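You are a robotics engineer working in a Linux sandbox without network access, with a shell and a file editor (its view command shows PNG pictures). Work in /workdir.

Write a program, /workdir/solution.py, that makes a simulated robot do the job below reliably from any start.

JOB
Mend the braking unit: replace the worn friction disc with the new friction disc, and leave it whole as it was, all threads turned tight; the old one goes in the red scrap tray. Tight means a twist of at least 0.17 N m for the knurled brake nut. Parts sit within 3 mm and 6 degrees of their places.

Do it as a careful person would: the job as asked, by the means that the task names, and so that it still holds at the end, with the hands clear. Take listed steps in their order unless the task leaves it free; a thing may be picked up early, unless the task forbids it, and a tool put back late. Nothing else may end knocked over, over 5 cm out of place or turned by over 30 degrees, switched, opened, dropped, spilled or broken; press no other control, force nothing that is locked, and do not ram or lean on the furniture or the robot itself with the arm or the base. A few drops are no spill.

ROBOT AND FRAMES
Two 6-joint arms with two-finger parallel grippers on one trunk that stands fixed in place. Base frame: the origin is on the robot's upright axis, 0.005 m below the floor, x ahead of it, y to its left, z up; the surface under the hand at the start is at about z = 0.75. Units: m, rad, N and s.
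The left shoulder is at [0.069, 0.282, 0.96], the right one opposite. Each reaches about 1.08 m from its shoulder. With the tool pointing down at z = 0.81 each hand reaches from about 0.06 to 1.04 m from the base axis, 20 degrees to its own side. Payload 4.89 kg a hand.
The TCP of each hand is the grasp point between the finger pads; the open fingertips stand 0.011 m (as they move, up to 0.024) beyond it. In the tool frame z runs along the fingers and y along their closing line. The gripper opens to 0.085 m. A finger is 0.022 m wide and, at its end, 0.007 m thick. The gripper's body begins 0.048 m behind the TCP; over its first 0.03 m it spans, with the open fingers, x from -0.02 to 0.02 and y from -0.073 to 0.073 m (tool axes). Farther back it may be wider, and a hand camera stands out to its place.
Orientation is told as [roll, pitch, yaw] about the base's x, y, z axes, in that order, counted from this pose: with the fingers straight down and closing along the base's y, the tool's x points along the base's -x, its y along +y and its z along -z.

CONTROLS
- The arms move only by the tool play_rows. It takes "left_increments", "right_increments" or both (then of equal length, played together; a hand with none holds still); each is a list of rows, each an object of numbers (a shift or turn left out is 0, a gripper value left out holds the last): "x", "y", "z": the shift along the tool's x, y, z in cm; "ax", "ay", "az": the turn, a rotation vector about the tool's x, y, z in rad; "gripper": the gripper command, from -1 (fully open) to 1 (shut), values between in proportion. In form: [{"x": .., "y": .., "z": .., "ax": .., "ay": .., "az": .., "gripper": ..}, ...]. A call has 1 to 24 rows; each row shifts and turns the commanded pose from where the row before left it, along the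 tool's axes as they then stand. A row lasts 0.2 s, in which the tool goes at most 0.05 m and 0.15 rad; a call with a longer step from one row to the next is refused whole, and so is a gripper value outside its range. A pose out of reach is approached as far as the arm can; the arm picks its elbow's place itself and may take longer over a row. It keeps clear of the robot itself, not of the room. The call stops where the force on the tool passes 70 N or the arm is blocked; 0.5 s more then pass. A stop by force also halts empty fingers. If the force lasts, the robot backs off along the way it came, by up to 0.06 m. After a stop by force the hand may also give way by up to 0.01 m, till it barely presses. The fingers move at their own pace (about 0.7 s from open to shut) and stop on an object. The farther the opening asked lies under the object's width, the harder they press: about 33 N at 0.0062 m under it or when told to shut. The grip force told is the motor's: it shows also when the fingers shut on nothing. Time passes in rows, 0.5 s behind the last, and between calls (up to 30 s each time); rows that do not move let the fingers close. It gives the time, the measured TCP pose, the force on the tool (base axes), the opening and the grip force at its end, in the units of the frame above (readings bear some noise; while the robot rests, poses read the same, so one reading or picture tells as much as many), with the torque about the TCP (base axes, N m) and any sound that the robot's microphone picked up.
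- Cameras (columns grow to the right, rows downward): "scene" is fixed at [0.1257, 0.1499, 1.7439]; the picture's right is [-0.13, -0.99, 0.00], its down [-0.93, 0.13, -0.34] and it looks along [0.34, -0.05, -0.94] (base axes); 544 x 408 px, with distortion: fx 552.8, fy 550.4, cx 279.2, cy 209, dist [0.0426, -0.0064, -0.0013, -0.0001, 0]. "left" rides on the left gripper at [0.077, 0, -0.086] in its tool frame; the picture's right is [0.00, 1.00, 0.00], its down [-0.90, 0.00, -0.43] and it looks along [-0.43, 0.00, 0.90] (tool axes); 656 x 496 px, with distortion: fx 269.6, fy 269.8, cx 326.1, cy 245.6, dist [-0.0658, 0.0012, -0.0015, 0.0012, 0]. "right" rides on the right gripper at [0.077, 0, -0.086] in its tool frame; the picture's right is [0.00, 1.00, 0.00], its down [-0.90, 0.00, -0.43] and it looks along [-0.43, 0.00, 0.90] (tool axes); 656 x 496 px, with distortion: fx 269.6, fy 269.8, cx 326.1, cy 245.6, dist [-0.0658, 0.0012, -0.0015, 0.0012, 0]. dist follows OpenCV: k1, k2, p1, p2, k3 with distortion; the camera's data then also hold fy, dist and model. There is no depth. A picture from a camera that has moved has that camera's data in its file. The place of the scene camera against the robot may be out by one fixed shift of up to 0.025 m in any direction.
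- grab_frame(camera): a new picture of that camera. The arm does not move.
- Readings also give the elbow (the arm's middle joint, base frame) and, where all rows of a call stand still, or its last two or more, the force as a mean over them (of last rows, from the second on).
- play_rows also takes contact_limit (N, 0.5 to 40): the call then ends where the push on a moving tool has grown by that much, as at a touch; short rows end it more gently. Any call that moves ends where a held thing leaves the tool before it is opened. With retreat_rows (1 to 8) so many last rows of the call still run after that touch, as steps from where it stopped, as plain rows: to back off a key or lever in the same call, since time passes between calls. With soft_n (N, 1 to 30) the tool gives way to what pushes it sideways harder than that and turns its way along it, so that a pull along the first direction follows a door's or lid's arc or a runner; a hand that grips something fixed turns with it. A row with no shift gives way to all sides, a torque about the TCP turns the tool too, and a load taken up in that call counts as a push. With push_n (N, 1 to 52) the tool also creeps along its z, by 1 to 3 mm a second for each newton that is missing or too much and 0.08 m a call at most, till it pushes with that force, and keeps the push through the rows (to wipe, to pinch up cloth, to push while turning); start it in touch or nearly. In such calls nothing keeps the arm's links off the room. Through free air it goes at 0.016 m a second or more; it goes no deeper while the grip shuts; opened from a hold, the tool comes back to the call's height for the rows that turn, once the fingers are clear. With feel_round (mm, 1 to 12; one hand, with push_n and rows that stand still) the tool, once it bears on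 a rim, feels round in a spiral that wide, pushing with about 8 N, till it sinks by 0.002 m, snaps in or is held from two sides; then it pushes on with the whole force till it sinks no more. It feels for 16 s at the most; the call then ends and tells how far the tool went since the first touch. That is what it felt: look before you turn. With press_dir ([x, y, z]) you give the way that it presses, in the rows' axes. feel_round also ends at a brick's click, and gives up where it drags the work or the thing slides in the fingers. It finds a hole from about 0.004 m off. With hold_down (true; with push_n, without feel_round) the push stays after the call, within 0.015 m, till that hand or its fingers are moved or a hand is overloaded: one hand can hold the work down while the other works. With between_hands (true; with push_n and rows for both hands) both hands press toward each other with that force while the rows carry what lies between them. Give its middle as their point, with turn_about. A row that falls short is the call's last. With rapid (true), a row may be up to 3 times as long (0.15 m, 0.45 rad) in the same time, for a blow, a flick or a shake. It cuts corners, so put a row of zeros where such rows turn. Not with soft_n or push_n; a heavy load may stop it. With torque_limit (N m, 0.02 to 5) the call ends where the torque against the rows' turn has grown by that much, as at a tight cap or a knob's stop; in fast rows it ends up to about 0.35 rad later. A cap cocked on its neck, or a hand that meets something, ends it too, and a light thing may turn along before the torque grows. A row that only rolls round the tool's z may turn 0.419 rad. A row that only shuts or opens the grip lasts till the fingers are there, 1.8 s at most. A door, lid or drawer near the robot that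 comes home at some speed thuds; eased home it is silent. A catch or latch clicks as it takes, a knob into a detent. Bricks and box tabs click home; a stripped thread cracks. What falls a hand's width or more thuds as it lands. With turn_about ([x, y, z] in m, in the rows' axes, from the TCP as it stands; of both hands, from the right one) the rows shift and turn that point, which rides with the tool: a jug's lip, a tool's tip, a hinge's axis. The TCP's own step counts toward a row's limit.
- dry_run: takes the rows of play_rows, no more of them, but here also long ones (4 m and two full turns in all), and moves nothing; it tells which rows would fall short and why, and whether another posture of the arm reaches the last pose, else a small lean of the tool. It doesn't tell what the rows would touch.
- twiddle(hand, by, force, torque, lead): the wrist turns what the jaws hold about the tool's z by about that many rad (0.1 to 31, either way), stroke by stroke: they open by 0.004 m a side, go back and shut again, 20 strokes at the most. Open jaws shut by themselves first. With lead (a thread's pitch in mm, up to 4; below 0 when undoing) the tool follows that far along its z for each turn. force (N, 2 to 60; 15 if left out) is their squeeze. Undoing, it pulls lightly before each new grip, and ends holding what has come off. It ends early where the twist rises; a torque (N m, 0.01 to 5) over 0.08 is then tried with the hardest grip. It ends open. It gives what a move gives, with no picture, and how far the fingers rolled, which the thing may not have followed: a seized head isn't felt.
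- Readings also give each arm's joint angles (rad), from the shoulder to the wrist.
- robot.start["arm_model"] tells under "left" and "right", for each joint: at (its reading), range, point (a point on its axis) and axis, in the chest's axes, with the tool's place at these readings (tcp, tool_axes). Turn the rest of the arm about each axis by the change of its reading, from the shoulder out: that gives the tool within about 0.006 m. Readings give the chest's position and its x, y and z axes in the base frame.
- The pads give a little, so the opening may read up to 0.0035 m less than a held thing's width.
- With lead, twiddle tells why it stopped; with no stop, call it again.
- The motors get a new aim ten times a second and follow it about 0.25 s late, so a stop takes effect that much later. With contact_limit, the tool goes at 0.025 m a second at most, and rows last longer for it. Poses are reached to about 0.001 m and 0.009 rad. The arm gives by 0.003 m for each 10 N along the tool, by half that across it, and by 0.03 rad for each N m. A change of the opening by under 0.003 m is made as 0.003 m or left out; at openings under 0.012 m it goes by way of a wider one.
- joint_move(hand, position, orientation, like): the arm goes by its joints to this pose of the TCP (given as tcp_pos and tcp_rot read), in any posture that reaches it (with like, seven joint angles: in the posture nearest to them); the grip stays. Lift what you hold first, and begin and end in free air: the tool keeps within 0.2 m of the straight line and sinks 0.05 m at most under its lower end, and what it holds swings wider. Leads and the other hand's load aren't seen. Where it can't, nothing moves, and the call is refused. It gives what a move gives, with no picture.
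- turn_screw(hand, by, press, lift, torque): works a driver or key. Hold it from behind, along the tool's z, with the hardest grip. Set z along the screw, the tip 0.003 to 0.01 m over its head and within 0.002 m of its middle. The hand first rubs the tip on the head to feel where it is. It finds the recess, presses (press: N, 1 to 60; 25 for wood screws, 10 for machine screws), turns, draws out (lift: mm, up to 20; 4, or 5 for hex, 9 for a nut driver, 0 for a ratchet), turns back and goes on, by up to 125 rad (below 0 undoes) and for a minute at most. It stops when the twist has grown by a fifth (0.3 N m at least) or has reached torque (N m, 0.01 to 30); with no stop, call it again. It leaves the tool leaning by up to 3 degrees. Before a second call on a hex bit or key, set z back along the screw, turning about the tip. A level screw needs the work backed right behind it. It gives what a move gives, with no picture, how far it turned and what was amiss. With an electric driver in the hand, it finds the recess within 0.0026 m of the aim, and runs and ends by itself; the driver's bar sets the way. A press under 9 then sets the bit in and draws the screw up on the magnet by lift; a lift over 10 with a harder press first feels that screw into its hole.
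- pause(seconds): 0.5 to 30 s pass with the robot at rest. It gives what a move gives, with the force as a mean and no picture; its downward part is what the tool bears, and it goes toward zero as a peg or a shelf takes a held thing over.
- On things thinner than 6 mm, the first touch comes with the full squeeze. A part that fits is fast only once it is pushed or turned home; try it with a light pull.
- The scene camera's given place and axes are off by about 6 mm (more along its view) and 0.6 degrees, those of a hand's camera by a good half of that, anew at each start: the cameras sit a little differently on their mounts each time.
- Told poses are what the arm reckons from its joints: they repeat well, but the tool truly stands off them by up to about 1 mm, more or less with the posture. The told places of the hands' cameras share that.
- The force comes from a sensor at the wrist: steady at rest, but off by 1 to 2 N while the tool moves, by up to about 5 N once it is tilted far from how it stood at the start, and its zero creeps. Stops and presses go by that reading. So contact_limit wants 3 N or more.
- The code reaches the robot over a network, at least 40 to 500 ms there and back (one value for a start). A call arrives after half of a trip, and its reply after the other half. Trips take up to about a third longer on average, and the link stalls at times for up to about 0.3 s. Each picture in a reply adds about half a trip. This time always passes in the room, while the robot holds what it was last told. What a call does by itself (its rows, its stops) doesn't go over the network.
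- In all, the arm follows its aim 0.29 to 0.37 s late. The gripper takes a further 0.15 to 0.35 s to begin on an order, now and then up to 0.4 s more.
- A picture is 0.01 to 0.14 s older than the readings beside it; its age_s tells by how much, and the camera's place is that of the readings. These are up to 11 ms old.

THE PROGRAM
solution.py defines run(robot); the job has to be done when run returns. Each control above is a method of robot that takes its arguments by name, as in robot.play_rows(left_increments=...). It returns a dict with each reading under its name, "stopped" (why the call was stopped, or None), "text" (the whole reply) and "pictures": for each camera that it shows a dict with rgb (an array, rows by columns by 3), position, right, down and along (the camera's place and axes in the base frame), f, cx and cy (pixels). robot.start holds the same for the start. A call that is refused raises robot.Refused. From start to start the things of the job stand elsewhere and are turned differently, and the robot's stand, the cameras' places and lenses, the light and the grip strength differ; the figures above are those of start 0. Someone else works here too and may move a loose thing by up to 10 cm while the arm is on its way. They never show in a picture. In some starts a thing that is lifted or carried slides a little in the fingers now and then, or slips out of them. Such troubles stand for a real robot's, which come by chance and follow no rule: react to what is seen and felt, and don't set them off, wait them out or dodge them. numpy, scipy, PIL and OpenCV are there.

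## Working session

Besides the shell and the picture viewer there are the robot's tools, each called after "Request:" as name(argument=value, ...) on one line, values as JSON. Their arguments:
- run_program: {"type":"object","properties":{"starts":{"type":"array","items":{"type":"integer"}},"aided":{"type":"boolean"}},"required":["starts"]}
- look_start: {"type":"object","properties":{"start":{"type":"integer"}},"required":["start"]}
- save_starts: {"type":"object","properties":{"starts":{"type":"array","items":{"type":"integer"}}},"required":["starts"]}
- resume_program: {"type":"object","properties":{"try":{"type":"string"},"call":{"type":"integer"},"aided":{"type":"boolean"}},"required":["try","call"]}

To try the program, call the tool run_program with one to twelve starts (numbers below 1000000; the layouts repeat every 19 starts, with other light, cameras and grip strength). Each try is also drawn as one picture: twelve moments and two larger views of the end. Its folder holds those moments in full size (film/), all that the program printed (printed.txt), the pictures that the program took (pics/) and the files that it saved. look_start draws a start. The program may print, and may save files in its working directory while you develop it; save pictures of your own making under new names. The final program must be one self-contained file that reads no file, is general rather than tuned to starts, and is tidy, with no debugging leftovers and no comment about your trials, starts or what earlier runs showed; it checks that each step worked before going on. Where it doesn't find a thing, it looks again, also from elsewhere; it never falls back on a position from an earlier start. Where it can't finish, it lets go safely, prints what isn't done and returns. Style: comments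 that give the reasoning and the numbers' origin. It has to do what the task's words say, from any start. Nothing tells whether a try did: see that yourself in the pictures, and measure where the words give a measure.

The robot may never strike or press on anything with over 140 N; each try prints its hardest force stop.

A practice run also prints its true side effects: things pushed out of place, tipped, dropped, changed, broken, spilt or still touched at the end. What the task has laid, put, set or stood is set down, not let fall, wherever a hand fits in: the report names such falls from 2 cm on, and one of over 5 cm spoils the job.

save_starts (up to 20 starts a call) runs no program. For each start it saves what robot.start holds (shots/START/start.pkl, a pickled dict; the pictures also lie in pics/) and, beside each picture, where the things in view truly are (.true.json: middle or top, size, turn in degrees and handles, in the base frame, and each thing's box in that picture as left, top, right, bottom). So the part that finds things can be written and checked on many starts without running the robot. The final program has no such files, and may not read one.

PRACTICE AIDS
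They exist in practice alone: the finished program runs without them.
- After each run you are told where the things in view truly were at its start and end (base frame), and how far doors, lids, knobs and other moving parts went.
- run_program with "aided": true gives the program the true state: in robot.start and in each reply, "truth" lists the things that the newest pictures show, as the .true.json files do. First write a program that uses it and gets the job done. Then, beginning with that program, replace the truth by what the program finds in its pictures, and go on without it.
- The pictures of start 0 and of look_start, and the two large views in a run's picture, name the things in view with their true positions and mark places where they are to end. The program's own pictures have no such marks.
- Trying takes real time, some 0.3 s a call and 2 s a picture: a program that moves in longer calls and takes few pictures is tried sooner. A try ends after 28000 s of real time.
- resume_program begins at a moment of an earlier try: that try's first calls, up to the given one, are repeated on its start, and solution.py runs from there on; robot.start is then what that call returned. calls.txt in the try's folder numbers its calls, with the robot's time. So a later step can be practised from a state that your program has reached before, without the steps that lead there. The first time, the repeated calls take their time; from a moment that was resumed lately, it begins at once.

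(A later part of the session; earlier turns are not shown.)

```bash
cd /workdir && ls && cat build.sh && wc -l dev/*.py && cat dev/p0_head.py dev/p1_shapes.py dev/p1b_kinds.py
```

```text
__pycache__
build.sh
dev
pics
runs
shots
solution.py
start0
tmp
#!/bin/bash
cd /workdir
cat dev/p0_head.py dev/p1_shapes.py dev/p1b_kinds.py dev/p2_vision.py dev/p3_arm.py dev/p4_job.py > dev/core.py
cp dev/core.py solution.py
for f in "$@"; do cat dev/$f.py >> solution.py; done
python3 -m py_compile solution.py
  1290 dev/core.py
    52 dev/debug.py
    31 dev/e1.py
    25 dev/e2.py
    33 dev/e3.py
    61 dev/e4.py
    41 dev/e5.py
    44 dev/e6.py
    30 dev/e7.py
    51 dev/lib0.py
    67 dev/p0_head.py
    64 dev/p1_shapes.py
   108 dev/p1b_kinds.py
   208 dev/p2_vision.py
   155 dev/p3_arm.py
   688 dev/p4_job.py
  2948 total
"""Mend the braking unit: swap the worn friction disc for the new one.

The leaflet gives the stack, bottom to top: hex shaft and three studs, friction disc, pressure
plate, three knurled nuts, red cover.  The left hand takes it apart from the top, parks the parts
on bare table, sets the worn disc in the scrap tray and builds the stack up again.

Everything is located by fitting the known outlines of the parts to edges in the hand camera's
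pictures, afresh before each grasp and each placing, since things may be moved and may slip.
Poses are 4 x 4 matrices.  A part's frame lies in the middle of its foot, with z up its axis.
"""
from contextlib import suppress
from functools import partial

import cv2
import numpy as np
from scipy.spatial.transform import Rotation

UP = np.array([0.0, 0.0, 1.0])


# ---------------------------------------------------------------------------------------- poses

def pose(position=(0, 0, 0), turn=(0, 0, 0)):
    """The pose with this position and rotation vector."""
    result = np.eye(4)
    result[:3, :3] = Rotation.from_rotvec(np.array(turn, float)).as_matrix()
    result[:3, 3] = position
    return result


def upright(position, yaw=0.0):
    return pose(position, (0, 0, yaw))


def raised(frame, height):
    return pose((0, 0, height)) @ frame


def apply(frame, points):
    return np.asarray(points, float) @ frame[:3, :3].T + frame[:3, 3]


def relative(frame, other):
    """The pose `other` as seen from `frame`."""
    return np.linalg.solve(frame, other)


def turn_of(frame):
    return Rotation.from_matrix(frame[:3, :3]).as_rotvec()


def tilt_of(frame):
    return float(np.arccos(np.clip(frame[2, 2], -1, 1)))


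def yaw_of(frame):
    """The turn about the frame's own z that is left when its tilt is taken out."""
    return float(np.arctan2(frame[1, 0] - frame[0, 1], frame[0, 0] + frame[1, 1]))


def wrap(angle, period=2 * np.pi):
    return (angle + period / 2) % period - period / 2


def flat_distance(a, b):
    return float(np.hypot(a[0] - b[0], a[1] - b[1]))


# ---------------------------------------------------------------------------------------- shapes
# Sizes (m) are the parts' own, measured with the jaws and in calibrated pictures.

# How the colour inside an outline differs from the colour outside it, as RGB weights.
ANY = (0, 0, 0)
DARKER = (-0.58, -0.58, -0.58)
GREENER = (0, 1, 0)
BLUER = (0, 0, 1)
REDDER = (0.82, -0.41, -0.41)
YELLOWER = (0.55, 0.25, -0.8)


def ring(radius, z, tint=ANY, at=(0, 0), count=48):
    """Samples of a circle, one a row: point, outward normal, tint."""
    angles = (np.arange(count) + 0.5) * 2 * np.pi / count
    normals = np.c_[np.cos(angles), np.sin(angles), np.zeros(count)]
    return np.c_[normals * radius + (*at, z), normals, np.tile(tint, (count, 1))]


def polygon(corners, z, tint=ANY, spacing=0.004):
    """Samples of a counter-clockwise polygon, keeping off the corners, which pictures blur."""
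    corners = np.array(corners, float)
    rows = []
    for a, b in zip(corners, np.roll(corners, -1, axis=0)):
        length = np.linalg.norm(b - a)
        along = (b - a) / length
        for s in np.linspace(0.0014, length - 0.0014, max(3, round(length / spacing))):
            rows.append([*(a + along * s), z, along[1], -along[0], 0, *tint])
    return np.array(rows)


def rectangle(half_x, half_y, y=0.0):
    return [(half_x, y - half_y), (half_x, y + half_y), (-half_x, y + half_y), (-half_x, y - half_y)]


def on_circle(radius, count):
    """Points spaced evenly round a circle, the first on the y axis."""
    angles = np.pi / 2 + np.arange(count) * 2 * np.pi / count
    return radius * np.c_[np.cos(angles), np.sin(angles)]


class Shape:
    """Outlines to look for, and the cylinders (x, y, radius, foot, top) that can hide them."""

    def __init__(self, outlines, solids):
        self.points, self.normals, self.tints = np.hsplit(np.vstack(outlines), 3)
        self.solids = solids

    def hides(self, points, eye):
        """Which points are hidden from the eye by this shape; both in the shape's frame."""
        rays = eye - points
        rise = np.where(np.abs(rays[:, 2]) < 1e-9, 1e-9, rays[:, 2])
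        hidden = np.zeros(len(points), bool)
        for x, y, radius, foot, top in self.solids:
            a, b = (foot - points[:, 2]) / rise, (top - points[:, 2]) / rise
            enter, leave = np.maximum(np.minimum(a, b), 0), np.maximum(a, b)
            start = points[:, :2] - (x, y)
            nearest = -(start * rays[:, :2]).sum(1) / ((rays[:, :2] ** 2).sum(1) + 1e-12)
            nearest = np.clip(nearest, enter, leave)[:, None]
            miss = np.linalg.norm(start + nearest * rays[:, :2], axis=1)
            hidden |= (leave > 1e-4) & (miss < radius - 0.0002)
        return hidden


def ramp(values, low, high):
    return np.clip((values - low) / (high - low), 0, 1)


def shares(colours):
    """Red, green and blue as shares of their sum, which light and shade leave alone."""
    return np.moveaxis(colours / (colours.sum(-1, keepdims=True) + 15), -1, 0)


# How likely a colour is to be a thing's.  The limits are wide, since the colours shift from start
# to start and only propose places; outlines decide.  `usual` is the picture's median, the table.

def red(colours, usual):
    r, g, b = shares(colours)
    return ramp(r - np.maximum(g, b), 0.06, 0.14) * ramp(g - b, 0.16, 0.1)


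def golden(colours, usual):
    r, g, b = shares(colours)
    return ramp(np.minimum(r, g) - b, 0.01, 0.07)


def silvery(colours, usual):
    (r, g, b), (usual_r, usual_g, usual_b) = shares(colours), shares(usual)
    return ramp((r - b) - (usual_r - usual_b), 0.015, 0.05) * ramp(r - b, 0.14, 0.08)


def dark(colours, usual):
    r, g, b = shares(colours)
    return ramp(colours.sum(-1) / usual.sum(), 0.95, 0.7) * ramp(r - g, 0.2, 0.1)


class Kind:
    """What a thing looks like, and how it is held.

    rounds, marks: outlines that do not, and that do, show its turn; period: the turn after which
    it looks the same; colour, radius, face: colour, size and height of its largest patch;
    quality: the least match that counts as seen; width, depth: the diameter of the cylinder on
    top by which it is gripped, and how far down that the fingertips go.
    """

    def __init__(self, rounds, marks, solids, period, colour, radius, face, quality,
                 width=None, depth=None):
        self.rounds = Shape(rounds, solids) if rounds else None
        self.shape = Shape(rounds + marks, solids)
        self.height = max([solid[4] for solid in solids], default=face)
        self.period, self.colour, self.radius, self.face = period, colour, radius, face
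        self.quality, self.width, self.depth = quality, width, depth


STUDS = on_circle(0.037, 3)
HEXAGON = on_circle(0.0083, 6)      # the shaft's corners point at the studs

# Heights over the table at which each part's foot sits in the unit.
COVER_SEAT, DISC_SEAT, PLATE_SEAT, NUT_SEAT = 0.043, 0.066, 0.075, 0.081
STUD_TOP = 0.090
THREAD, PITCH = 0.006, 0.001        # a nut runs six turns, and then stands on the stud's point
TRAY_FLOOR = 0.004

COVER = Kind([ring(0.0523, 0.0705, REDDER, count=72)],
             [polygon(rectangle(0.025, 0.0045, y), 0.0722, GREENER) for y in (-0.03, 0.03)],
             [(0, 0, 0.0523, 0, 0.0705), (0, 0, 0.013, 0.07, 0.092)],
             np.pi, red, 0.0525, 0.072, 0.6, width=0.026, depth=0.016)
NUT = Kind([ring(0.0098, 0.0254, YELLOWER, count=32), ring(0.0033, 0.026, DARKER, count=24)], [],
           [(0, 0, 0.0065, 0, 0.014), (0, 0, 0.0098, 0.014, 0.0254), (0, 0, 0.003, 0.02, 0.026)],
           None, golden, 0.011, 0.026, 0.6, width=0.02, depth=0.0105)
PLATE = Kind([ring(0.043, 0.006), ring(0.0155, 0.018, count=36)],
             [ring(0.0036, 0.006, at=stud, count=12) for stud in STUDS],
             [(0, 0, 0.043, 0, 0.006), (0, 0, 0.021, 0.006, 0.018)],
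             2 * np.pi / 3, silvery, 0.043, 0.006, 0.6, width=0.042, depth=0.0098)
TRAY = Kind([], [polygon(rectangle(0.07, 0.06), 0.025, REDDER, 0.006)], [], np.pi, red, 0.068, 0.02, 0.45)


def disc_kind(colour, lining, hub):
    return Kind([ring(0.029, 0.009, lining), ring(0.014, 0.02, hub, count=36)],
                [polygon(HEXAGON, 0.02, DARKER, 0.0014)],
                [(0, 0, 0.029, 0, 0.009), (0, 0, 0.014, 0.009, 0.02)],
                np.pi / 3, colour, 0.029, 0.009, 0.6, width=0.028, depth=0.009)


NEW_DISC = disc_kind(golden, YELLOWER, BLUER)
WORN_DISC = disc_kind(dark, ANY, ANY)


def unit_kind(disc, plate, nuts):
    """The open unit, with or without disc and plate, and with nuts on the studs listed."""
    flange = [(x * np.cos(a) - y * np.sin(a), x * np.sin(a) + y * np.cos(a))
              for a in np.arange(4) * np.pi / 2 for x, y in ((0.0552, -0.041), (0.0552, 0.041))]
    rounds = [ring(0.0486, 0.0593, YELLOWER)]
    marks = [polygon(flange, 0.0415, DARKER, 0.009)]
    marks += [ring(0.0038, 0.0158, DARKER, bolt, 12) for bolt in rectangle(0.0657, 0.0557)]
    solids = [(0, 0, 0.055, 0.012, 0.041), (0, 0, 0.0486, 0.041, 0.0593), (0, 0, 0.0425, 0.06, 0.066)]
    if plate:
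        rounds += [ring(0.043, NUT_SEAT), ring(0.0155, PLATE_SEAT + PLATE.height, DARKER)]
        solids += [(0, 0, 0.043, PLATE_SEAT, NUT_SEAT), (0, 0, 0.021, NUT_SEAT, 0.086)]
    else:
        rounds += [ring(0.0425, DISC_SEAT, BLUER)]
        solids += [(*stud, 0.0045, DISC_SEAT, STUD_TOP) for stud in STUDS]
    if disc:
        marks += [polygon(HEXAGON, DISC_SEAT + NEW_DISC.height, DARKER, 0.0014)]
    else:
        marks += [ring(0.0032, 0.0844, count=24)]   # the bright end of the shaft
    for stud in STUDS[sorted(nuts)]:
        marks += [ring(0.0033, NUT_SEAT + NUT.height, DARKER, stud, 24)]
        solids += [(*stud, 0.01, NUT_SEAT, NUT_SEAT + NUT.height)]
    return Kind(rounds, marks, solids, np.pi, silvery, 0.045, 0.07, 0.5)
```

```bash
cd /workdir && cat dev/p2_vision.py dev/p3_arm.py
```

```text
# ---------------------------------------------------------------------------------------- vision

class View:
    """A picture with its camera.  A hand's view also knows the hand's pose and what it holds."""

    def __init__(self, picture):
        self.image = cv2.GaussianBlur(np.asarray(picture["rgb"], np.float32), (0, 0), 0.7)
        self.camera = pose(picture["position"], Rotation.from_matrix(
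            np.c_[picture["right"], picture["down"], picture["along"]]).as_rotvec())
        self.focal = np.array([picture["f"], picture.get("fy", picture["f"])])
        self.centre = np.array([picture["cx"], picture["cy"]])
        self.distortion = picture.get("dist", np.zeros(5))
        self.hand = self.gap = self.load = None

    def project(self, points, nudge=None):
        """Pixels of base-frame points; what is behind or far beside the camera falls outside."""
        camera = self.camera if nudge is None else self.camera @ nudge
        local = (points - camera[:3, 3]) @ camera[:3, :3]
        x, y = (local[:, :2] / np.maximum(local[:, 2:], 1e-3)).T
        k1, k2, p1, p2, k3 = self.distortion
        r2 = x * x + y * y
        gain = 1 + r2 * (k1 + r2 * (k2 + r2 * k3))
        pixels = np.c_[x * gain + 2 * p1 * x * y + p2 * (r2 + 2 * x * x),
                       y * gain + 2 * p2 * x * y + p1 * (r2 + 2 * y * y)] * self.focal + self.centre
        pixels[(local[:, 2] < 0.01) | (r2 > 4)] = -1000
        return pixels

    def sample(self, pixels):
        return cv2.remap(self.image, pixels.astype(np.float32), None, cv2.INTER_LINEAR,
                         borderMode=cv2.BORDER_REPLICATE)

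    def shows(self, points, past_load=True):
        """Which points lie in the picture, not behind the gripper nor behind what it holds."""
        pixels = self.project(points)
        size = np.array(self.image.shape[1::-1])
        shown = np.all((pixels > 3) & (pixels < size - 4), axis=1)
        if self.hand is None:
            return shown
        to_hand = np.linalg.inv(self.hand)
        local, eye = apply(to_hand, points), apply(to_hand, self.camera[:3, 3])
        # Follow each ray through the fingers' two sides.  A finger is 7 mm thick at its end, its
        # linkage spreads outward from 12 mm above that, and 30 mm over the TCP the palm begins.
        for side in (FINGER_HALF_WIDTH, -FINGER_HALF_WIDTH):
            share = np.clip((side - local[:, 0]) / (eye[0] - local[:, 0] + 1e-9), 0, 1)
            x, y, z = (local + share[:, None] * (eye - local)).T
            outward, above_tip = np.abs(y) - self.gap / 2, z + fingertip(self.gap)
            thickness = 0.009 + 0.8 * np.maximum(above_tip - 0.012, 0)
            finger = (above_tip > -0.001) & (outward > -0.0008) & (outward < thickness)
            shown &= ~((np.abs(x) < FINGER_HALF_WIDTH + 1e-4) & (finger | (z > 0.03)))
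        if past_load and self.load is not None:
            shape, frame = self.load
            to_load = np.linalg.inv(frame)
            shown &= ~shape.hides(apply(to_load, points), apply(to_load, self.camera[:3, 3]))
        return shown

    def plan(self, grid):
        """The colours at a grid of base-frame points, and which of them are in sight."""
        points = grid.reshape(-1, 3)
        colours = self.sample(self.project(points).reshape(*grid.shape[:2], 2))
        return colours, self.shows(points).reshape(grid.shape[:2])

    def edges(self, shape, frame, reach, held):
        """Look `reach` pixels to both sides of each visible outline sample for an edge.

        Gives the samples' numbers, the edges' pixels, the outline's normals in the picture, and
        how far off each edge lies (infinite where there is none).
        """
        points = apply(frame, shape.points)
        index = np.flatnonzero(self.shows(points, past_load=not held))
        if len(index) == 0:
            return index, np.zeros((0, 2)), np.zeros((0, 2)), np.zeros(0)
        outward = shape.normals[index] @ frame[:3, :3].T * 1e-4
        pixels = self.project(points[index])
        along = self.project(points[index] + np.cross(frame[:3, 2], outward)) - pixels
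        along /= np.linalg.norm(along, axis=1, keepdims=True) + 1e-12
        normal = along[:, ::-1] * (1, -1)
        normal *= np.sign(((self.project(points[index] + outward) - pixels) * normal).sum(1))[:, None]

        offsets = np.arange(-reach - 0.5, reach + 0.75, 0.5)
        line = pixels[:, None] + offsets[:, None] * normal[:, None]
        across = (self.sample(line - normal[:, None]) - self.sample(line + normal[:, None])) / 2
        lengthwise = (self.sample(line - along[:, None]) - self.sample(line + along[:, None])) / 2
        tints = shape.tints[index, None]
        size = np.linalg.norm(across, axis=2)
        strength = np.where(tints.any(axis=2), (across * tints).sum(2), size)

        # An edge is a peak of the gradient that stands over the grain (3 grey levels a pixel) and
        # runs the outline's way.  The root keeps a strong neighbour from outbidding a near edge.
        before, middle, after = strength[:, :-2], strength[:, 1:-1], strength[:, 2:]
        aligned = (np.linalg.norm(lengthwise, axis=2) < 0.7 * size)[:, 1:-1]
        peaks = (middle >= before) & (middle > after) & (middle > 3) & aligned
        merit = peaks * np.sqrt(np.abs(middle)) * np.exp(-0.5 * (offsets[1:-1] / reach) ** 2)
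        best = np.arange(len(index)), merit.argmax(1)
        bend = np.minimum(before[best] - 2 * middle[best] + after[best], -1e-6)
        offset = offsets[1:-1][best[1]] + np.clip(0.25 * (before[best] - after[best]) / bend, -0.5, 0.5)
        return index, pixels + offset[:, None] * normal, normal, np.where(peaks[best], offset, np.inf)


def match(shape, frame, views, held=False, reach=1.0):
    """The share of the visible outline that has an edge within `reach` pixels of its place."""
    offsets = np.concatenate([view.edges(shape, frame, reach, held)[3] for view in views])
    return float(np.sum(np.abs(offsets) < reach) / max(len(offsets), 0.3 * len(shape.points)))


def fit(shape, frame, views, freedom, axes=np.eye(3), held=False, camera_freedom=None,
        reaches=(7, 5, 3, 2, 1.5, 1.5)):
    """Move a shape till its outlines lie on the edges in the views.

    `freedom` is how far it may be expected to shift and turn along and about `axes`.  With
    `camera_freedom`, the camera's place on the hand is fitted too.  Gives the shape's pose and
    the camera's correction.
    """
    scale = np.r_[freedom, np.zeros(6) if camera_freedom is None else camera_freedom]
    free = np.flatnonzero(scale)
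    pivot = apply(frame, (0, 0, shape.points[:, 2].max()))

    def unpack(values):
        full = np.zeros(12)
        full[free] = values * scale[free]
        moved = pose(pivot + axes @ full[:3], axes @ full[3:6]) @ pose(-pivot) @ frame
        return moved, pose(full[6:9], full[9:])

    def misses(values, found):
        moved, nudge = unpack(values)
        return np.concatenate([
            ((view.project(apply(moved, shape.points[index]), nudge) - pixels) * normal).sum(1)
            for view, (index, pixels, normal) in zip(views, found)])

    values = np.zeros(len(free))
    for reach in reaches:
        moved, nudge = unpack(values)
        found = []
        for view in views:
            # Nudging the camera is the same as moving the shape the opposite way before it.
            seen = view.camera @ relative(view.camera @ nudge, moved)
            *columns, offset = view.edges(shape, seen, reach, held)
            found.append([column[np.isfinite(offset)] for column in columns])
        for _ in range(3):
            miss = misses(values, found)
            slopes = np.array([(misses(values + step, found) - miss) / 1e-3
                               for step in 1e-3 * np.eye(len(free))])
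            weighted = slopes / (1 + (miss / (0.3 * reach)) ** 2)   # Cauchy: stray edges fade out
            values -= np.linalg.solve(weighted @ slopes.T + np.eye(len(free)), weighted @ miss + values)
    return unpack(values)


def level_grid(centre, z, half, step):
    ticks = np.arange(-half, half, step)
    x, y = np.meshgrid(centre[0] + ticks, centre[1] + ticks)
    return np.dstack([x, y, np.full_like(x, z)])


def blobs(kind, views, centre, z, half, count=6):
    """Places at height z where a patch of this kind's colour and size stands out.

    Of several views two have to agree, which rules out the pictures on the standing leaflet.
    """
    step = 0.003
    grid = level_grid(centre, z, half, step)
    maps = []
    for view in views:
        colours, shown = view.plan(grid)
        usual = np.median(colours[shown], axis=0) if shown.any() else np.ones(3)
        maps.append(kind.colour(colours, usual) * shown)
    likely = np.sort(maps, axis=0)[-min(2, len(maps))].astype(np.float32)
    size = int((1.3 * kind.radius + 0.01) / step)
    radii = np.hypot(*np.mgrid[-size:size + 1, -size:size + 1]) * step
    inside, around = radii < kind.radius, (radii > 1.15 * kind.radius + 0.004) & (radii < size * step)
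    score = cv2.filter2D(likely, -1, inside / inside.sum() - around / around.sum())
    for _ in range(count):
        best = np.unravel_index(score.argmax(), score.shape)
        if score[best] < 0.15:
            return
        yield grid[best]
        score[np.linalg.norm(grid - grid[best], axis=2) < 1.2 * kind.radius] = 0


def recognise(kind, guess, views, leeway):
    """The pose near a guess that fits the views best, and how well it does.

    The round outlines go first, as they look alike at any turn; of the turns that look alike in
    all outlines, the one nearest to the guess is taken.
    """
    shift, rise, tilt = leeway
    frame = guess
    if kind.rounds:
        frame = fit(kind.rounds, frame, views, [shift, shift, 0, 0, 0, 0], reaches=(10, 7))[0]
        frame = fit(kind.rounds, frame, views, [shift, shift, rise, tilt, tilt, 0])[0]
    if kind.period:
        turns = [frame @ upright((0, 0, 0), turn)
                 for turn in np.arange(-kind.period / 2, kind.period / 2, 0.05)]
        reach = 2.0 if kind.rounds else 7.0
        frame = max(turns, key=lambda turned: match(kind.shape, turned, views, reach=reach))
        frame = fit(kind.shape, frame, views, [shift, shift, rise, tilt, tilt, 0.2],
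                    reaches=(2 * reach, reach, 2, 1.5, 1.5))[0]
    return frame, match(kind.shape, frame, views)


def detect(kind, views, near, half, leeway):
    """The poses of all things of a kind that stand about as high as `near`, the nearest first."""
    found = []
    for place in blobs(kind, views, near[:3, 3], near[2, 3] + kind.face, half):
        frame, quality = recognise(kind, upright(place - kind.face * UP, yaw_of(near)), views, leeway)
        if quality > kind.quality and abs(frame[2, 3] - near[2, 3]) < 0.03 and tilt_of(frame) < 0.6:
            found.append(frame)
    return sorted(found, key=lambda frame: flat_distance(frame[:3, 3], near[:3, 3]))


# ---------------------------------------------------------------------------------------- the arm
# A hand's frame is its TCP with the orientation as the robot tells it: with the fingers down its
# z points up, the jaws close along its y, and the camera sits on its -x side.

TO_TOOL = np.array([-1.0, 1.0, -1.0])
FINGER_HALF_WIDTH = 0.011
FULL_GAP = 0.085
WRIST_SWING = 2.8       # the last joint's stops are at 3.05 rad


def fingertip(gap):
    """How far the tips stand beyond the TCP: 11 mm open, 24 mm shut, swinging on 57 mm links."""
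    return 0.024 - 0.057 + np.sqrt(0.057 ** 2 - (gap / 2 - 0.0055) ** 2)


class Mishap(Exception):
    """A step went wrong in a way that a fresh look and another go may put right."""


class GiveUp(Exception):
    """The job cannot be finished."""


class Arm:
    """One arm: straight moves to poses, the jaws and the hand's camera."""

    def __init__(self, robot, side):
        self.robot, self.side = robot, side
        self.take(robot.start)
        self.aim = self.hand        # rows count from the commanded pose, so that is kept track of
        self.told_mount = relative(self.hand, View(robot.start["pictures"][side]).camera)
        self.correction = np.eye(4)
        self.load = None            # (kind, pose in the hand) of what the jaws carry

        model = robot.start["arm_model"][side]
        point, across = np.array(model["point"]), np.array(model["axis"][1])
        self.base = point[0] + robot.start["chest position"]
        self.side_offset = (point[0] - point[6]) @ across
        self.wrist_link = (point[6] - point[5]) @ np.array(model["axis"][5])
        self.hand_length = (point[5] - model["tcp"]) @ self.hand[:3, 2]
        links = np.cross(point[[3, 4]] - point[[1, 3]], across)
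        self.span = np.linalg.norm(links, axis=1).sum() - 0.005     # keeps the elbow a little bent

    def take(self, reply):
        def reading(name):
            return reply[f"{self.side}_{name}"]
        self.hand = pose(reading("tcp_pos"), Rotation.from_euler("xyz", reading("tcp_rot")).as_rotvec())
        self.gap, self.twist = reading("finger_gap"), reading("torque")[2]
        self.wrist, self.clock = reading("joint angles")[-1], reply["clock"]

    def posture(self, hand):
        """For a pose of the hand: the arm's heading, its stretch and the last joint's angle."""
        wrist = apply(hand, (0, 0, self.hand_length)) - self.base
        heading = np.arctan2(wrist[1], wrist[0]) + np.arcsin(
            np.clip(self.side_offset / np.hypot(*wrist[:2]), -1, 1))
        across = np.array([-np.sin(heading), np.cos(heading), 0])
        outward = np.cross(across, hand[:3, 2])
        outward /= np.linalg.norm(outward)
        stretch = np.linalg.norm(np.cross(wrist - abs(self.wrist_link) * outward, across))
        return heading, stretch, np.arctan2(-outward @ hand[:3, 1], outward @ hand[:3, 0])

    def reaches(self, hand):
        _, stretch, wrist = self.posture(hand)
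        return 0.17 < stretch < self.span and abs(wrist) < 3.0      # 0.17: the elbow folded up

    def facing(self, position, wrist=0.0):
        """The hand at a position, fingers down, with the last joint at this angle."""
        return upright(position, self.posture(upright(position))[0] + wrist)

    def within_reach(self, hand):
        """The pose itself, or the nearest one toward the shoulder that the arm reaches."""
        for _ in range(4):
            heading, stretch, _ = self.posture(hand)
            excess = max(stretch - self.span, 0)
            hand = pose((-excess * np.cos(heading), -excess * np.sin(heading), 0)) @ hand
        return hand

    def row_to(self, target):
        """The row that takes the aim to a pose, rounded as the robot does so as not to drift."""
        step = relative(self.aim, target)
        shift, turn = np.round(step[:3, 3], 4), np.round(turn_of(step), 3)
        self.aim = self.aim @ pose(shift, turn)
        values = np.r_[shift * TO_TOOL * 100, turn * TO_TOOL]
        return dict(zip(("x", "y", "z", "ax", "ay", "az"), values.tolist()))

    def play(self, rows, **options):
        """Play rows; True if they ended early at the touch or the twist that was asked for."""
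        for first in range(0, len(rows), 24):
            reply = self.robot.play_rows(**{f"{self.side}_increments": rows[first:first + 24]}, **options)
            self.take(reply)
            if reply["stopped"]:
                self.aim = self.hand
            if self.load and self.gap < self.load[0].width / 2:
                self.load = None
                raise Mishap("it slipped out of the fingers")
            if reply["stopped"]:
                if "asked" not in reply["stopped"]:
                    raise Mishap(reply["stopped"])
                return True
        return False

    def move(self, target, step=0.04, settle=False):
        """Go straight to a pose, easing in and out, turning the way the last joint allows."""
        start = self.aim
        (heading, _, _), (new_heading, _, new_wrist) = self.posture(start), self.posture(target)
        swing = new_wrist - self.wrist + wrap(new_heading - heading)
        swing += wrap(yaw_of(target) - yaw_of(start) - swing)
        tilt, new_tilt = (turn_of(f @ upright((0, 0, 0), -yaw_of(f))) for f in (start, target))
        shift = target[:3, 3] - start[:3, 3]
        need = max(np.linalg.norm(shift) / step, np.linalg.norm([swing, *(new_tilt - tilt)]) / 0.13)
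        paces = np.ones(1) if need < 0.3 else np.r_[0.35, np.ones(int(need + 0.3)), 0.35]
        rows = [self.row_to(pose(start[:3, 3] + s * shift, tilt + s * (new_tilt - tilt))
                            @ upright((0, 0, 0), yaw_of(start) + s * swing))
                for s in np.cumsum(paces) / paces.sum()]
        self.play(rows + [{"x": 0.0}] * (2 if settle else 0))
        # At rest in free air the hand is where it is told to be, give or take the joints' friction.
        error = relative(self.aim, self.hand)
        if settle and (np.linalg.norm(error[:3, 3]) > 0.0007 or np.linalg.norm(turn_of(error)) > 0.006):
            self.aim = self.hand

    def feel(self, shift, force, fine=0.012):
        """Shift the hand till it meets a force; True if it did.  The last stretch goes slowly."""
        start, length = self.aim, np.linalg.norm(shift)
        way, coarse = shift / length, max(length - fine, 0)
        marks = np.r_[np.linspace(0, coarse, int(np.ceil(coarse / 0.008)) + 1)[1:],
                      np.linspace(coarse, length, int(np.ceil((length - coarse) / 0.0015)) + 1)[1:]]
        touched = self.play([self.row_to(pose(way * s) @ start) for s in marks], contact_limit=force)
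        if touched:
            self.aim = pose(way * ((self.hand[:3, 3] - start[:3, 3]) @ way)) @ start
        return touched

    def roll_rows(self, angle, rise=0.0, step=0.4):
        """Rows that turn the hand about its own axis; counter-clockwise from above is positive."""
        start, count = self.aim, max(1, int(np.ceil(abs(angle) / step - 0.03)))
        return [self.row_to(start @ upright((0, 0, rise * s), angle * s))
                for s in np.arange(1, count + 1) / count]

    @staticmethod
    def jaw_rows(gap):
        return [{"gripper": float(np.clip(1 - 2 * gap / FULL_GAP, -1, 1))}]

    def jaws(self, gap):
        self.load = None
        if abs(self.gap - gap) > 0.003:
            self.play(self.jaw_rows(gap))

    def look(self):
        view = View(self.robot.grab_frame(camera=self.side)["pictures"][self.side])
        view.hand, view.gap = view.camera @ np.linalg.inv(self.told_mount), self.gap
        view.camera = view.camera @ self.correction
        if self.load:
            view.load = self.load[0].shape, view.hand @ self.load[1]
        return view
```

```bash
cd /workdir && sed -n 1,420p dev/p4_job.py
```

```text
# ---------------------------------------------------------------------------------------- the job

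CARRY_HEIGHT = 0.122        # clears the nuts on the open unit, 0.107 m over the table
SURVEY_HEIGHT = 0.32        # clears the leaflet, which stands 0.265 m high
TIGHT = 0.17                # N m, from the task
TWIST_WANTED = 0.21         # over that by three times the torque reading's noise
TRIES = 6

# How far a sought thing may be from the guess: shift, height, tilt.
STANDING = (0.02, 0.0, 0.0)
LYING_ABOUT = (0.02, 0.004, 0.2)    # it may lie on the spares board, or half on it

# Balls (x, y, z, radius) round what stands out from the hand: the camera and the knuckles.
HAND_BALLS = np.array([(-0.08, 0, 0.095, 0.032), (0, 0.052, 0.055, 0.024), (0, -0.052, 0.055, 0.024),
                       (0, 0.03, 0.015, 0.016), (0, -0.03, 0.015, 0.016), (0, 0, 0.11, 0.045)])


class Part:
    """A loose thing and where it was last seen or put."""

    def __init__(self, name, kind):
        self.name, self.kind, self.frame = name, kind, None


class Job:
    def __init__(self, robot):
        self.robot = robot
        self.arm, self.idle_arm = Arm(robot, "left"), Arm(robot, "right")
        self.table = 0.75           # as told, till the cover is touched
        self.unit = None
        self.cover, self.plate = Part("cover", COVER), Part("pressure plate", PLATE)
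        self.worn, self.new = Part("worn disc", WORN_DISC), Part("new disc", NEW_DISC)
        self.nuts = [Part(f"nut {number + 1}", NUT) for number in range(len(STUDS))]
        self.tray = Part("scrap tray", TRAY)
        self.parts = [self.cover, self.plate, self.worn, self.new, self.tray, *self.nuts]
        self.fitted = {self.cover, self.plate, self.worn, *self.nuts}
        self.seats = {self.cover: (0, 0, COVER_SEAT), self.plate: (0, 0, PLATE_SEAT),
                      self.worn: (0, 0, DISC_SEAT), self.new: (0, 0, DISC_SEAT),
                      **{nut: (*stud, NUT_SEAT) for nut, stud in zip(self.nuts, STUDS)}}
        self.views = []             # (time, view) of the latest pictures

    def seat(self, part):
        return self.unit @ pose(self.seats[part])

    # ---- getting about

    def look(self):
        view = self.arm.look()
        self.views = self.views[-7:] + [(self.arm.clock, view)]
        return view

    def travel_height(self):
        """The TCP's height at which the fingers and their load pass over the unit."""
        if self.arm.load:
            return self.table + CARRY_HEIGHT + self.arm.load[0].height + 0.024 - self.arm.load[0].depth
        return self.table + (0.15 if self.cover in self.fitted else CARRY_HEIGHT) + 0.024

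    def travel(self, target):
        """Go to a pose by way of the travel height, and come to rest there."""
        arm = self.arm
        step = 0.03 if arm.load else 0.045
        turn = np.linalg.norm(turn_of(relative(arm.aim, target)))
        if flat_distance(arm.aim[:3, 3], target[:3, 3]) > 0.02 or turn > 0.4:
            for end in (arm.aim, target):
                lack = self.travel_height() - end[2, 3]
                if lack > 0.002:
                    arm.move(arm.within_reach(raised(end, lack)), step)
        arm.move(target, step, settle=True)

    def look_from(self, position, wrist=0.0):
        self.travel(self.arm.within_reach(self.arm.facing(position, wrist)))
        return self.look()

    def clearance(self, hand, but=None):
        """How far the hand's bulk stays from the table, the unit and the parked cover."""
        centres, radii = apply(hand, HAND_BALLS[:, :3]), HAND_BALLS[:, 3]
        blocks = [(self.unit, 0.07, COVER_SEAT), (self.unit, 0.049, NUT_SEAT + NUT.height)]
        if self.cover is not but:
            blocks += [(self.cover.frame, COVER.radius, COVER.face), (self.cover.frame, 0.013, COVER.height)]
        gaps = [centres[:, 2] - self.table]
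        for frame, radius, top in blocks:
            x, y, z = (centres - frame[:3, 3]).T
            if flat_distance(frame[:3, 3], hand[:3, 3]) > radius:
                gaps.append(np.hypot(np.maximum(np.hypot(x, y) - radius, 0), np.maximum(z - top, 0)))
        return float(np.min(gaps - radii))

    # ---- finding things

    def find_cover(self):
        """Find the closed unit roughly: in the first pictures, else from other places."""
        near = pose((0.6, 0.1, self.table + COVER_SEAT))
        views = [View(picture) for picture in self.robot.start["pictures"].values()]
        if self.cover.frame is not None:
            views, near = [], self.cover.frame
        posts = [near[:2, 3], (0.45, 0.5), (0.75, 0.3), (0.45, 0.0), (0.7, -0.05), None]
        for post in posts:
            for view in views:
                for frame in detect(COVER, [view], near, 0.6, (0.02, 0.01, 0.0)):
                    return frame
            if post is not None:
                views = [self.look_from((*post, self.table + SURVEY_HEIGHT)),
                         View(self.robot.grab_frame(camera="scene")["pictures"]["scene"])]
        raise Mishap("the braking unit is not to be seen")

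    def calibrate(self):
        """Find the unit, the table's height and the true place of the hand's camera.

        The camera's told place is some 3 mm out.  Seen from all round the cover must stay put,
        which fixes all of that but the height; a touch on the cover's knob gives the height.
        """
        arm, cover = self.arm, self.cover
        arm.jaws(FULL_GAP)
        cover.frame = self.find_cover()
        view = self.look_from(cover.frame[:3, 3] + 0.24 * UP)
        cover.frame = next(iter(detect(COVER, [view], cover.frame, 0.3, (0.02, 0.01, 0.0))), cover.frame)
        knob = apply(cover.frame, (0, 0, COVER.height))
        left = arm.facing(knob)[:3, 1]
        views = [self.look_from(knob + height * UP + aside * left, wrist) for height, aside, wrist in
                 ((0.12, 0.06, -1.9), (0.045, 0, -1.9), (0.045, 0, 0), (0.045, 0, 1.9), (0.12, -0.06, 1.9))]
        frame, nudge = fit(COVER.shape, cover.frame, views, [0.02, 0.02, 0.02, 0, 0, 0.2],
                           camera_freedom=[0.004] * 3 + [0.006] * 3, reaches=(16, 12, 8, 5, 3, 2, 1.5, 1.5))
        for view in views:
            view.camera = view.camera @ nudge
        if min(match(COVER.shape, frame, [view]) for view in views) < 0.7:
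            raise Mishap("the pictures of the cover do not agree")
        arm.correction = arm.correction @ nudge

        knob = apply(frame, (0, 0, COVER.height))
        if match(COVER.shape, frame, [self.look_from(knob + 0.04 * UP)], reach=3.0) < 0.7:
            raise Mishap("the unit has been moved")
        arm.jaws(0)
        touched = arm.feel(-0.028 * UP, 4, fine=0.024)
        error = arm.hand[2, 3] - fingertip(0) - knob[2]
        arm.move(raised(arm.aim, 0.016))
        if not touched or abs(error) > 0.011:
            raise Mishap("the cover's knob was not felt where it was seen")
        arm.correction = relative(arm.told_mount, raised(arm.told_mount @ arm.correction, error))
        cover.frame = raised(frame, error)
        self.unit = raised(cover.frame, -COVER_SEAT)
        self.table = self.unit[2, 3]

    def survey(self, part, around):
        """Guesses at where a part is, from three high pictures about a place."""
        centre = self.arm.within_reach(self.arm.facing((*around[:2], self.table + SURVEY_HEIGHT)))
        views = [self.look_from(apply(centre, (-0.04, aside, 0))) for aside in (-0.13, 0, 0.13)]
        near = upright((*around[:2], self.table), 0 if part.frame is None else yaw_of(part.frame))
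        return self.unclaimed(part, detect(part.kind, views, near, 0.5, LYING_ABOUT))

    def unclaimed(self, part, frames):
        """The frames at which no other part of the same kind is known to stand."""
        others = [other.frame[:3, 3] for other in self.parts
                  if other.kind is part.kind and other is not part and other.frame is not None]
        return [f for f in frames if all(flat_distance(f[:3, 3], other) > 0.015 for other in others)]

    def inspect(self, part, guess):
        """Look for a part at and round a guess, then from close by; its pose, or None."""
        kind = part.kind
        for _ in range(3):
            high = self.look_from((*guess[:2, 3], self.travel_height() + 0.03))
            found = self.unclaimed(part, detect(kind, [high], guess, 0.2, LYING_ABOUT))
            if not found:
                return None
            guess = found[0]
            over = apply(guess, (0, 0, kind.height)) + 0.045 * UP
            while self.clearance(self.arm.within_reach(self.arm.facing(over)), part) < 0.015 or (
                    not self.arm.reaches(self.arm.facing(over)) and over[2] < self.travel_height()):
                over += 0.01 * UP
            close = self.look_from(over)
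            frame, _ = recognise(kind, guess, [high, close], LYING_ABOUT)
            if min(match(kind.shape, frame, [view]) for view in (high, close)) > kind.quality:
                return frame
        return None

    def locate(self, part):
        """Find a loose part: where it was last, else round there, else all about the unit."""
        self.arm.jaws(0.07)
        frame = None if part.frame is None else self.inspect(part, part.frame)
        left = self.arm.facing(self.unit[:3, 3])[:3, 1] * (-1 if part is self.tray else 1)
        places = [] if part.frame is None else [part.frame[:3, 3]]
        for place in places + [self.unit[:3, 3] + side * left for side in (0.25, -0.25)]:
            for guess in [] if frame is not None else self.survey(part, place):
                frame = self.inspect(part, guess)
                if frame is not None:
                    break
        if frame is None:
            raise Mishap(f"the {part.name} is not to be seen")
        part.frame = frame

    def sight_unit(self, view):
        """Bring the unit's pose up to date from a picture; it is not bolted to the table."""
        if self.cover in self.fitted:
            kind, height = COVER, COVER_SEAT
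        else:
            kind, height = self.unit_kind(), 0
        guess = raised(self.unit, height)
        frame = fit(kind.shape, guess, [view], [0.003, 0.003, 0, 0, 0, 0.02], reaches=(5, 3, 2, 1.5))[0]
        if match(kind.shape, frame, [view]) < kind.quality:
            frame = next(iter(detect(kind, [view], guess, 0.25, STANDING)), None)
        if frame is not None:
            self.unit = raised(frame, -height)
            for part in self.fitted:
                part.frame = self.seat(part)
        return frame is not None

    def unit_kind(self):
        return unit_kind(self.worn in self.fitted or self.new in self.fitted, self.plate in self.fitted,
                         [number for number, nut in enumerate(self.nuts) if nut in self.fitted])

    def locate_unit(self):
        """Look at the unit from straight over it, and give that view."""
        for rise, wrist in ((0, 0), (0, 0), (0.1, 0), (0, 0.8), (0.15, -0.8), (0, -0.8), (0, 0)):
            place = self.unit[:3, 3]
            view = self.look_from((*place[:2], self.travel_height() + rise), wrist)
            if self.sight_unit(view) and rise == 0 and flat_distance(place, self.unit[:3, 3]) < 0.015:
                return view
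        raise Mishap("the unit is not to be seen")

    def learn_studs(self):
        """The cover looks the same both ways round; the nuts tell which way the unit stands."""
        self.arm.jaws(0.07)
        view = self.look_from((*self.unit[:2, 3], self.travel_height()))
        self.sight_unit(view)
        turned = [self.unit @ upright((0, 0, 0), turn) for turn in (0, np.pi)]
        scores = [min(match(NUT.shape, unit @ pose(self.seats[nut]), [view], reach=2.5) for nut in self.nuts)
                  for unit in turned]
        if max(scores) < NUT.quality:
            raise Mishap("the three nuts are not to be seen")
        if scores[1] > scores[0]:
            self.unit, self.cover.frame = turned[1], self.cover.frame @ upright((0, 0, 0), np.pi)

    def free_spot(self, part):
        """A place on bare table, near the unit and in easy reach, with room for part and hand."""
        step = 0.004
        grid = level_grid(self.unit[:3, 3], self.table, 0.5, step)

        def distances(place):
            return np.linalg.norm(grid[..., :2] - place[:2], axis=2)

        from_unit = distances(self.unit[:3, 3])
        bare = np.zeros(grid.shape[:2], bool)
        for time, view in self.views:
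            colours, shown = view.plan(grid)
            beside_unit = shown & (from_unit > 0.11) & (from_unit < 0.2)
            if time > self.arm.clock - 120 and beside_unit.sum() > 300:
                # Bare table is smooth, and has the hue of what mostly surrounds the unit.
                table = np.median(colours[beside_unit], axis=0)
                hue = np.linalg.norm(np.moveaxis(shares(colours), 0, -1) - shares(table), axis=2)
                light = colours.sum(2) / table.sum()
                rough = cv2.morphologyEx(light, cv2.MORPH_GRADIENT, np.ones((3, 3), np.uint8))
                bare |= shown & (hue < 0.04) & (light > 0.5) & (rough < 0.14)

        allowed = (from_unit > 0.165) & (np.abs(distances(self.arm.base) - 0.6) < 0.25)
        for other in self.parts:
            if other is not part and other not in self.fitted and other.frame is not None:
                # The camera stands out 0.1 m from the hand, low enough to meet the cover.
                tall = self.cover in (part, other)
                apart = max(0.14 * tall, other.kind.radius + part.kind.radius + 0.04)
                allowed &= distances(other.frame[:3, 3]) > apart
                bare |= distances(other.frame[:3, 3]) < other.kind.radius + 0.02
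        bare |= from_unit < 0.105
        room = cv2.distanceTransform(np.pad(bare, 1).astype(np.uint8), cv2.DIST_L2, 5)[1:-1, 1:-1] * step
        allowed &= room > max(part.kind.radius + 0.015, 0.04)
        if not allowed.any():
            return None
        # Unknown things and the table's edge are best kept the hand's half width away, or more.
        cost = np.where(allowed, from_unit + 3 * np.maximum(0.09 - room, 0), np.inf)
        return grid[np.unravel_index(cost.argmin(), cost.shape)]

    def parking_spot(self, part):
        """A free spot; if the latest pictures show none, the table is looked over again."""
        for aside in (0, 0.15, -0.15, None):
            spot = self.free_spot(part)
            if spot is not None:
                return spot
            if aside is not None:
                over = self.arm.facing((*self.unit[:2, 3], self.table + 0.3))
                self.look_from(apply(over, (-0.1, aside, 0)))
        raise Mishap(f"there is no room to set the {part.name} down")

    # ---- taking and placing

    def grip_on(self, kind, turn, lean):
        """The hand's pose in a part's frame, leaning about the line on which the jaws close.

        The fingertips' lower corner keeps its depth, and nears the part's axis as the lean
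        grows, so that the pads still cover the line along which they touch the part.
        """
        corner = np.array([np.sign(lean) * FINGER_HALF_WIDTH, 0, -fingertip(kind.width)])
        place = (corner[0] * (1 - abs(lean)), 0, kind.height - kind.depth)
        return upright((0, 0, 0), turn) @ pose(place, (0, lean, 0)) @ pose(-corner)

    def swung_to(self, frame, position):
        """A part's frame stood upright at another position, turned as the arm turns on the way."""
        swing = yaw_of(self.arm.facing(position)) - yaw_of(self.arm.facing(frame[:3, 3]))
        return upright(position, yaw_of(frame) + swing)

    def plan_grasp(self, part, lift, goal=None):
        """The most upright grasp with which the arm can lift a part, and set it on a goal."""
        arm = self.arm
        frames = [part.frame, raised(part.frame, lift)]
        frames += [] if goal is None else [goal, raised(goal, lift)]
        for lean in np.arange(0, 1.0, 0.07):
            choices = []
            for turn in np.arange(-12, 12) * np.pi / 12 + np.pi / 6:
                for grip in (self.grip_on(part.kind, turn, sign * lean) for sign in ((-1, 1) if lean else (1,))):
                    if all(arm.reaches(frame @ grip) for frame in frames):
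                        room = min(self.clearance(frame @ grip, part) for frame in frames[::2])
                        wrist = max(abs(arm.posture(frame @ grip)[2]) for frame in frames[::2])
                        if room > 0:
                            choices.append((min(room, 0.02) - 0.004 * wrist, part.frame @ grip))
            if choices:
                return max(choices, key=lambda choice: choice[0])[1]
        raise Mishap(f"the {part.name} is out of reach")

    def close_on(self, part):
        """Shut the jaws on a part; they centre and square it along their line."""
        arm = self.arm
        arm.jaws(0)
        if abs(arm.gap - part.kind.width) > 0.003:
            arm.jaws(part.kind.width + 0.014)
            raise Mishap(f"the jaws missed the {part.name}")
        grip = relative(arm.hand, part.frame)
        middle = np.array([0, 0, part.kind.height - part.kind.depth / 2])
        squared = pose(turn=(np.arcsin(grip[1, 2]), 0, 0)) @ pose(turn=turn_of(grip))
        arm.load = part.kind, pose(apply(grip, middle) * (1, 0, 1)) @ squared @ pose(-middle)

    def pick(self, part, lift, goal=None):
        """Take a part from where it was just seen and draw it up along its axis."""
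        arm, kind = self.arm, part.kind
        grasp, axis = self.plan_grasp(part, lift, goal), part.frame[:3, 2]
        approach = (kind.depth + 0.012) * axis
        arm.jaws(kind.width + 0.014)
        self.travel(pose(approach) @ grasp)
        if part not in self.fitted and match(kind.shape, part.frame, [self.look()], reach=3.0) < 0.5:
            raise Mishap(f"the {part.name} has been moved")
        if arm.feel(grasp[:3, 3] - arm.aim[:3, 3], 8, fine=0.003) and (
                np.linalg.norm(arm.hand[:3, 3] - grasp[:3, 3]) > 0.003):
            raise Mishap(f"the fingers met something beside the {part.name}")
        self.close_on(part)
        self.fitted.discard(part)
        if arm.feel(lift * UP, 20, fine=0.003):
            arm.jaws(kind.width + 0.014)
            raise Mishap(f"the {part.name} catches on something")

    def check_grip(self, view):
        """Measure how the load sits in the jaws; True if it has slid since it was last seen."""
        kind, grip = self.arm.load
        expected, axes = view.hand @ grip, view.hand[:3, :3]
        spin = 0.03 if kind.period else 0
        frame = fit(kind.shape, expected, [view], [0.002, 0.001, 0, 0, 0, spin], axes, held=True,
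                    reaches=(4, 3, 2, 1.5))[0]
        slid = (match(kind.shape, frame, [view], held=True) < kind.quality
                or np.linalg.norm(frame[:3, 3] - expected[:3, 3]) > 0.0015)
        if slid:
            frame = fit(kind.shape, expected, [view], [0.005, 0.0005, 0.005, 0.01, 0.2, spin], axes, held=True,
                        reaches=(14, 10, 7, 5, 3, 2, 1.5))[0]
        if match(kind.shape, frame, [view], held=True) > kind.quality:
            self.arm.load = kind, relative(view.hand, frame)
        return slid

    def hand_for(self, frame):
        """The hand's pose that gives its load this pose."""
        return frame @ np.linalg.inv(self.arm.load[1])

    def let_go(self, part):
        arm = self.arm
        part.frame = arm.hand @ arm.load[1]
        arm.jaws(part.kind.width + 0.014)
        arm.move(arm.within_reach(raised(arm.aim, part.kind.depth + 0.02)), 0.02, settle=True)

    def set_down(self, part, spot):
        """Lower the load on to a spot till it bears there, and let go."""
        arm = self.arm
        place = self.swung_to(arm.hand @ arm.load[1], spot)
        self.travel(arm.within_reach(self.hand_for(raised(place, 0.035))))
        self.check_grip(self.look())
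        arm.move(self.hand_for(raised(place, 0.03)))
        touched = arm.feel(-0.042 * UP, 4, fine=0.02)
        height = (arm.hand @ arm.load[1])[2, 3] - spot[2]
        if touched and height > 0.003:      # a stop so early may be the force reading's noise
            touched = arm.feel(-(height + 0.012) * UP, 6, fine=0.02)
            height = (arm.hand @ arm.load[1])[2, 3] - spot[2]
        if not touched or height > 0.012:
            raise Mishap(f"the place for the {part.name} is not clear")
        self.let_go(part)
        part.frame = upright((*part.frame[:2, 3], spot[2]), yaw_of(part.frame))

    def park(self, part):
        self.set_down(part, self.parking_spot(part))

    def lower_on(self, part, rest, clear, turn):
        """Lower the load over its seat, till its foot stands `rest` over that.

        `clear` is the height from which it is aimed, just over what it has to slip on to, and
        `turn` its turn against the seat.
        """
        arm = self.arm

        def target(height, nudge=0.0):
            return self.hand_for(raised(self.seat(part), height) @ upright((0, 0, 0), turn + nudge))

        # The pointed studs and shaft guide a part from 2 mm off, but hardly turn it.
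        for nudge in (0, 0, 0.05, -0.05, 0.1, -0.1) if part is self.new else (0, 0, 0):
            self.travel(target(clear))
            view = self.look()
            if self.check_grip(view) and part.kind is NUT:
                raise Mishap(f"{part.name} has slid in the fingers")
            self.sight_unit(view)
            self.travel(target(clear, nudge))
            for force in (5, 9):
                arm.feel((target(rest)[2, 3] - 0.004 - arm.aim[2, 3]) * UP, force, fine=0.03)
                excess = arm.hand[2, 3] - target(rest)[2, 3]
                if abs(excess) < 0.002:
                    return
            arm.move(raised(arm.aim, clear - rest - excess), 0.01)
        raise Mishap(f"the {part.name} does not go on")

    def is_seated(self, part, view):
        """Whether a picture shows a part in its seat, by a good margin on 3 mm and 6 degrees."""
```

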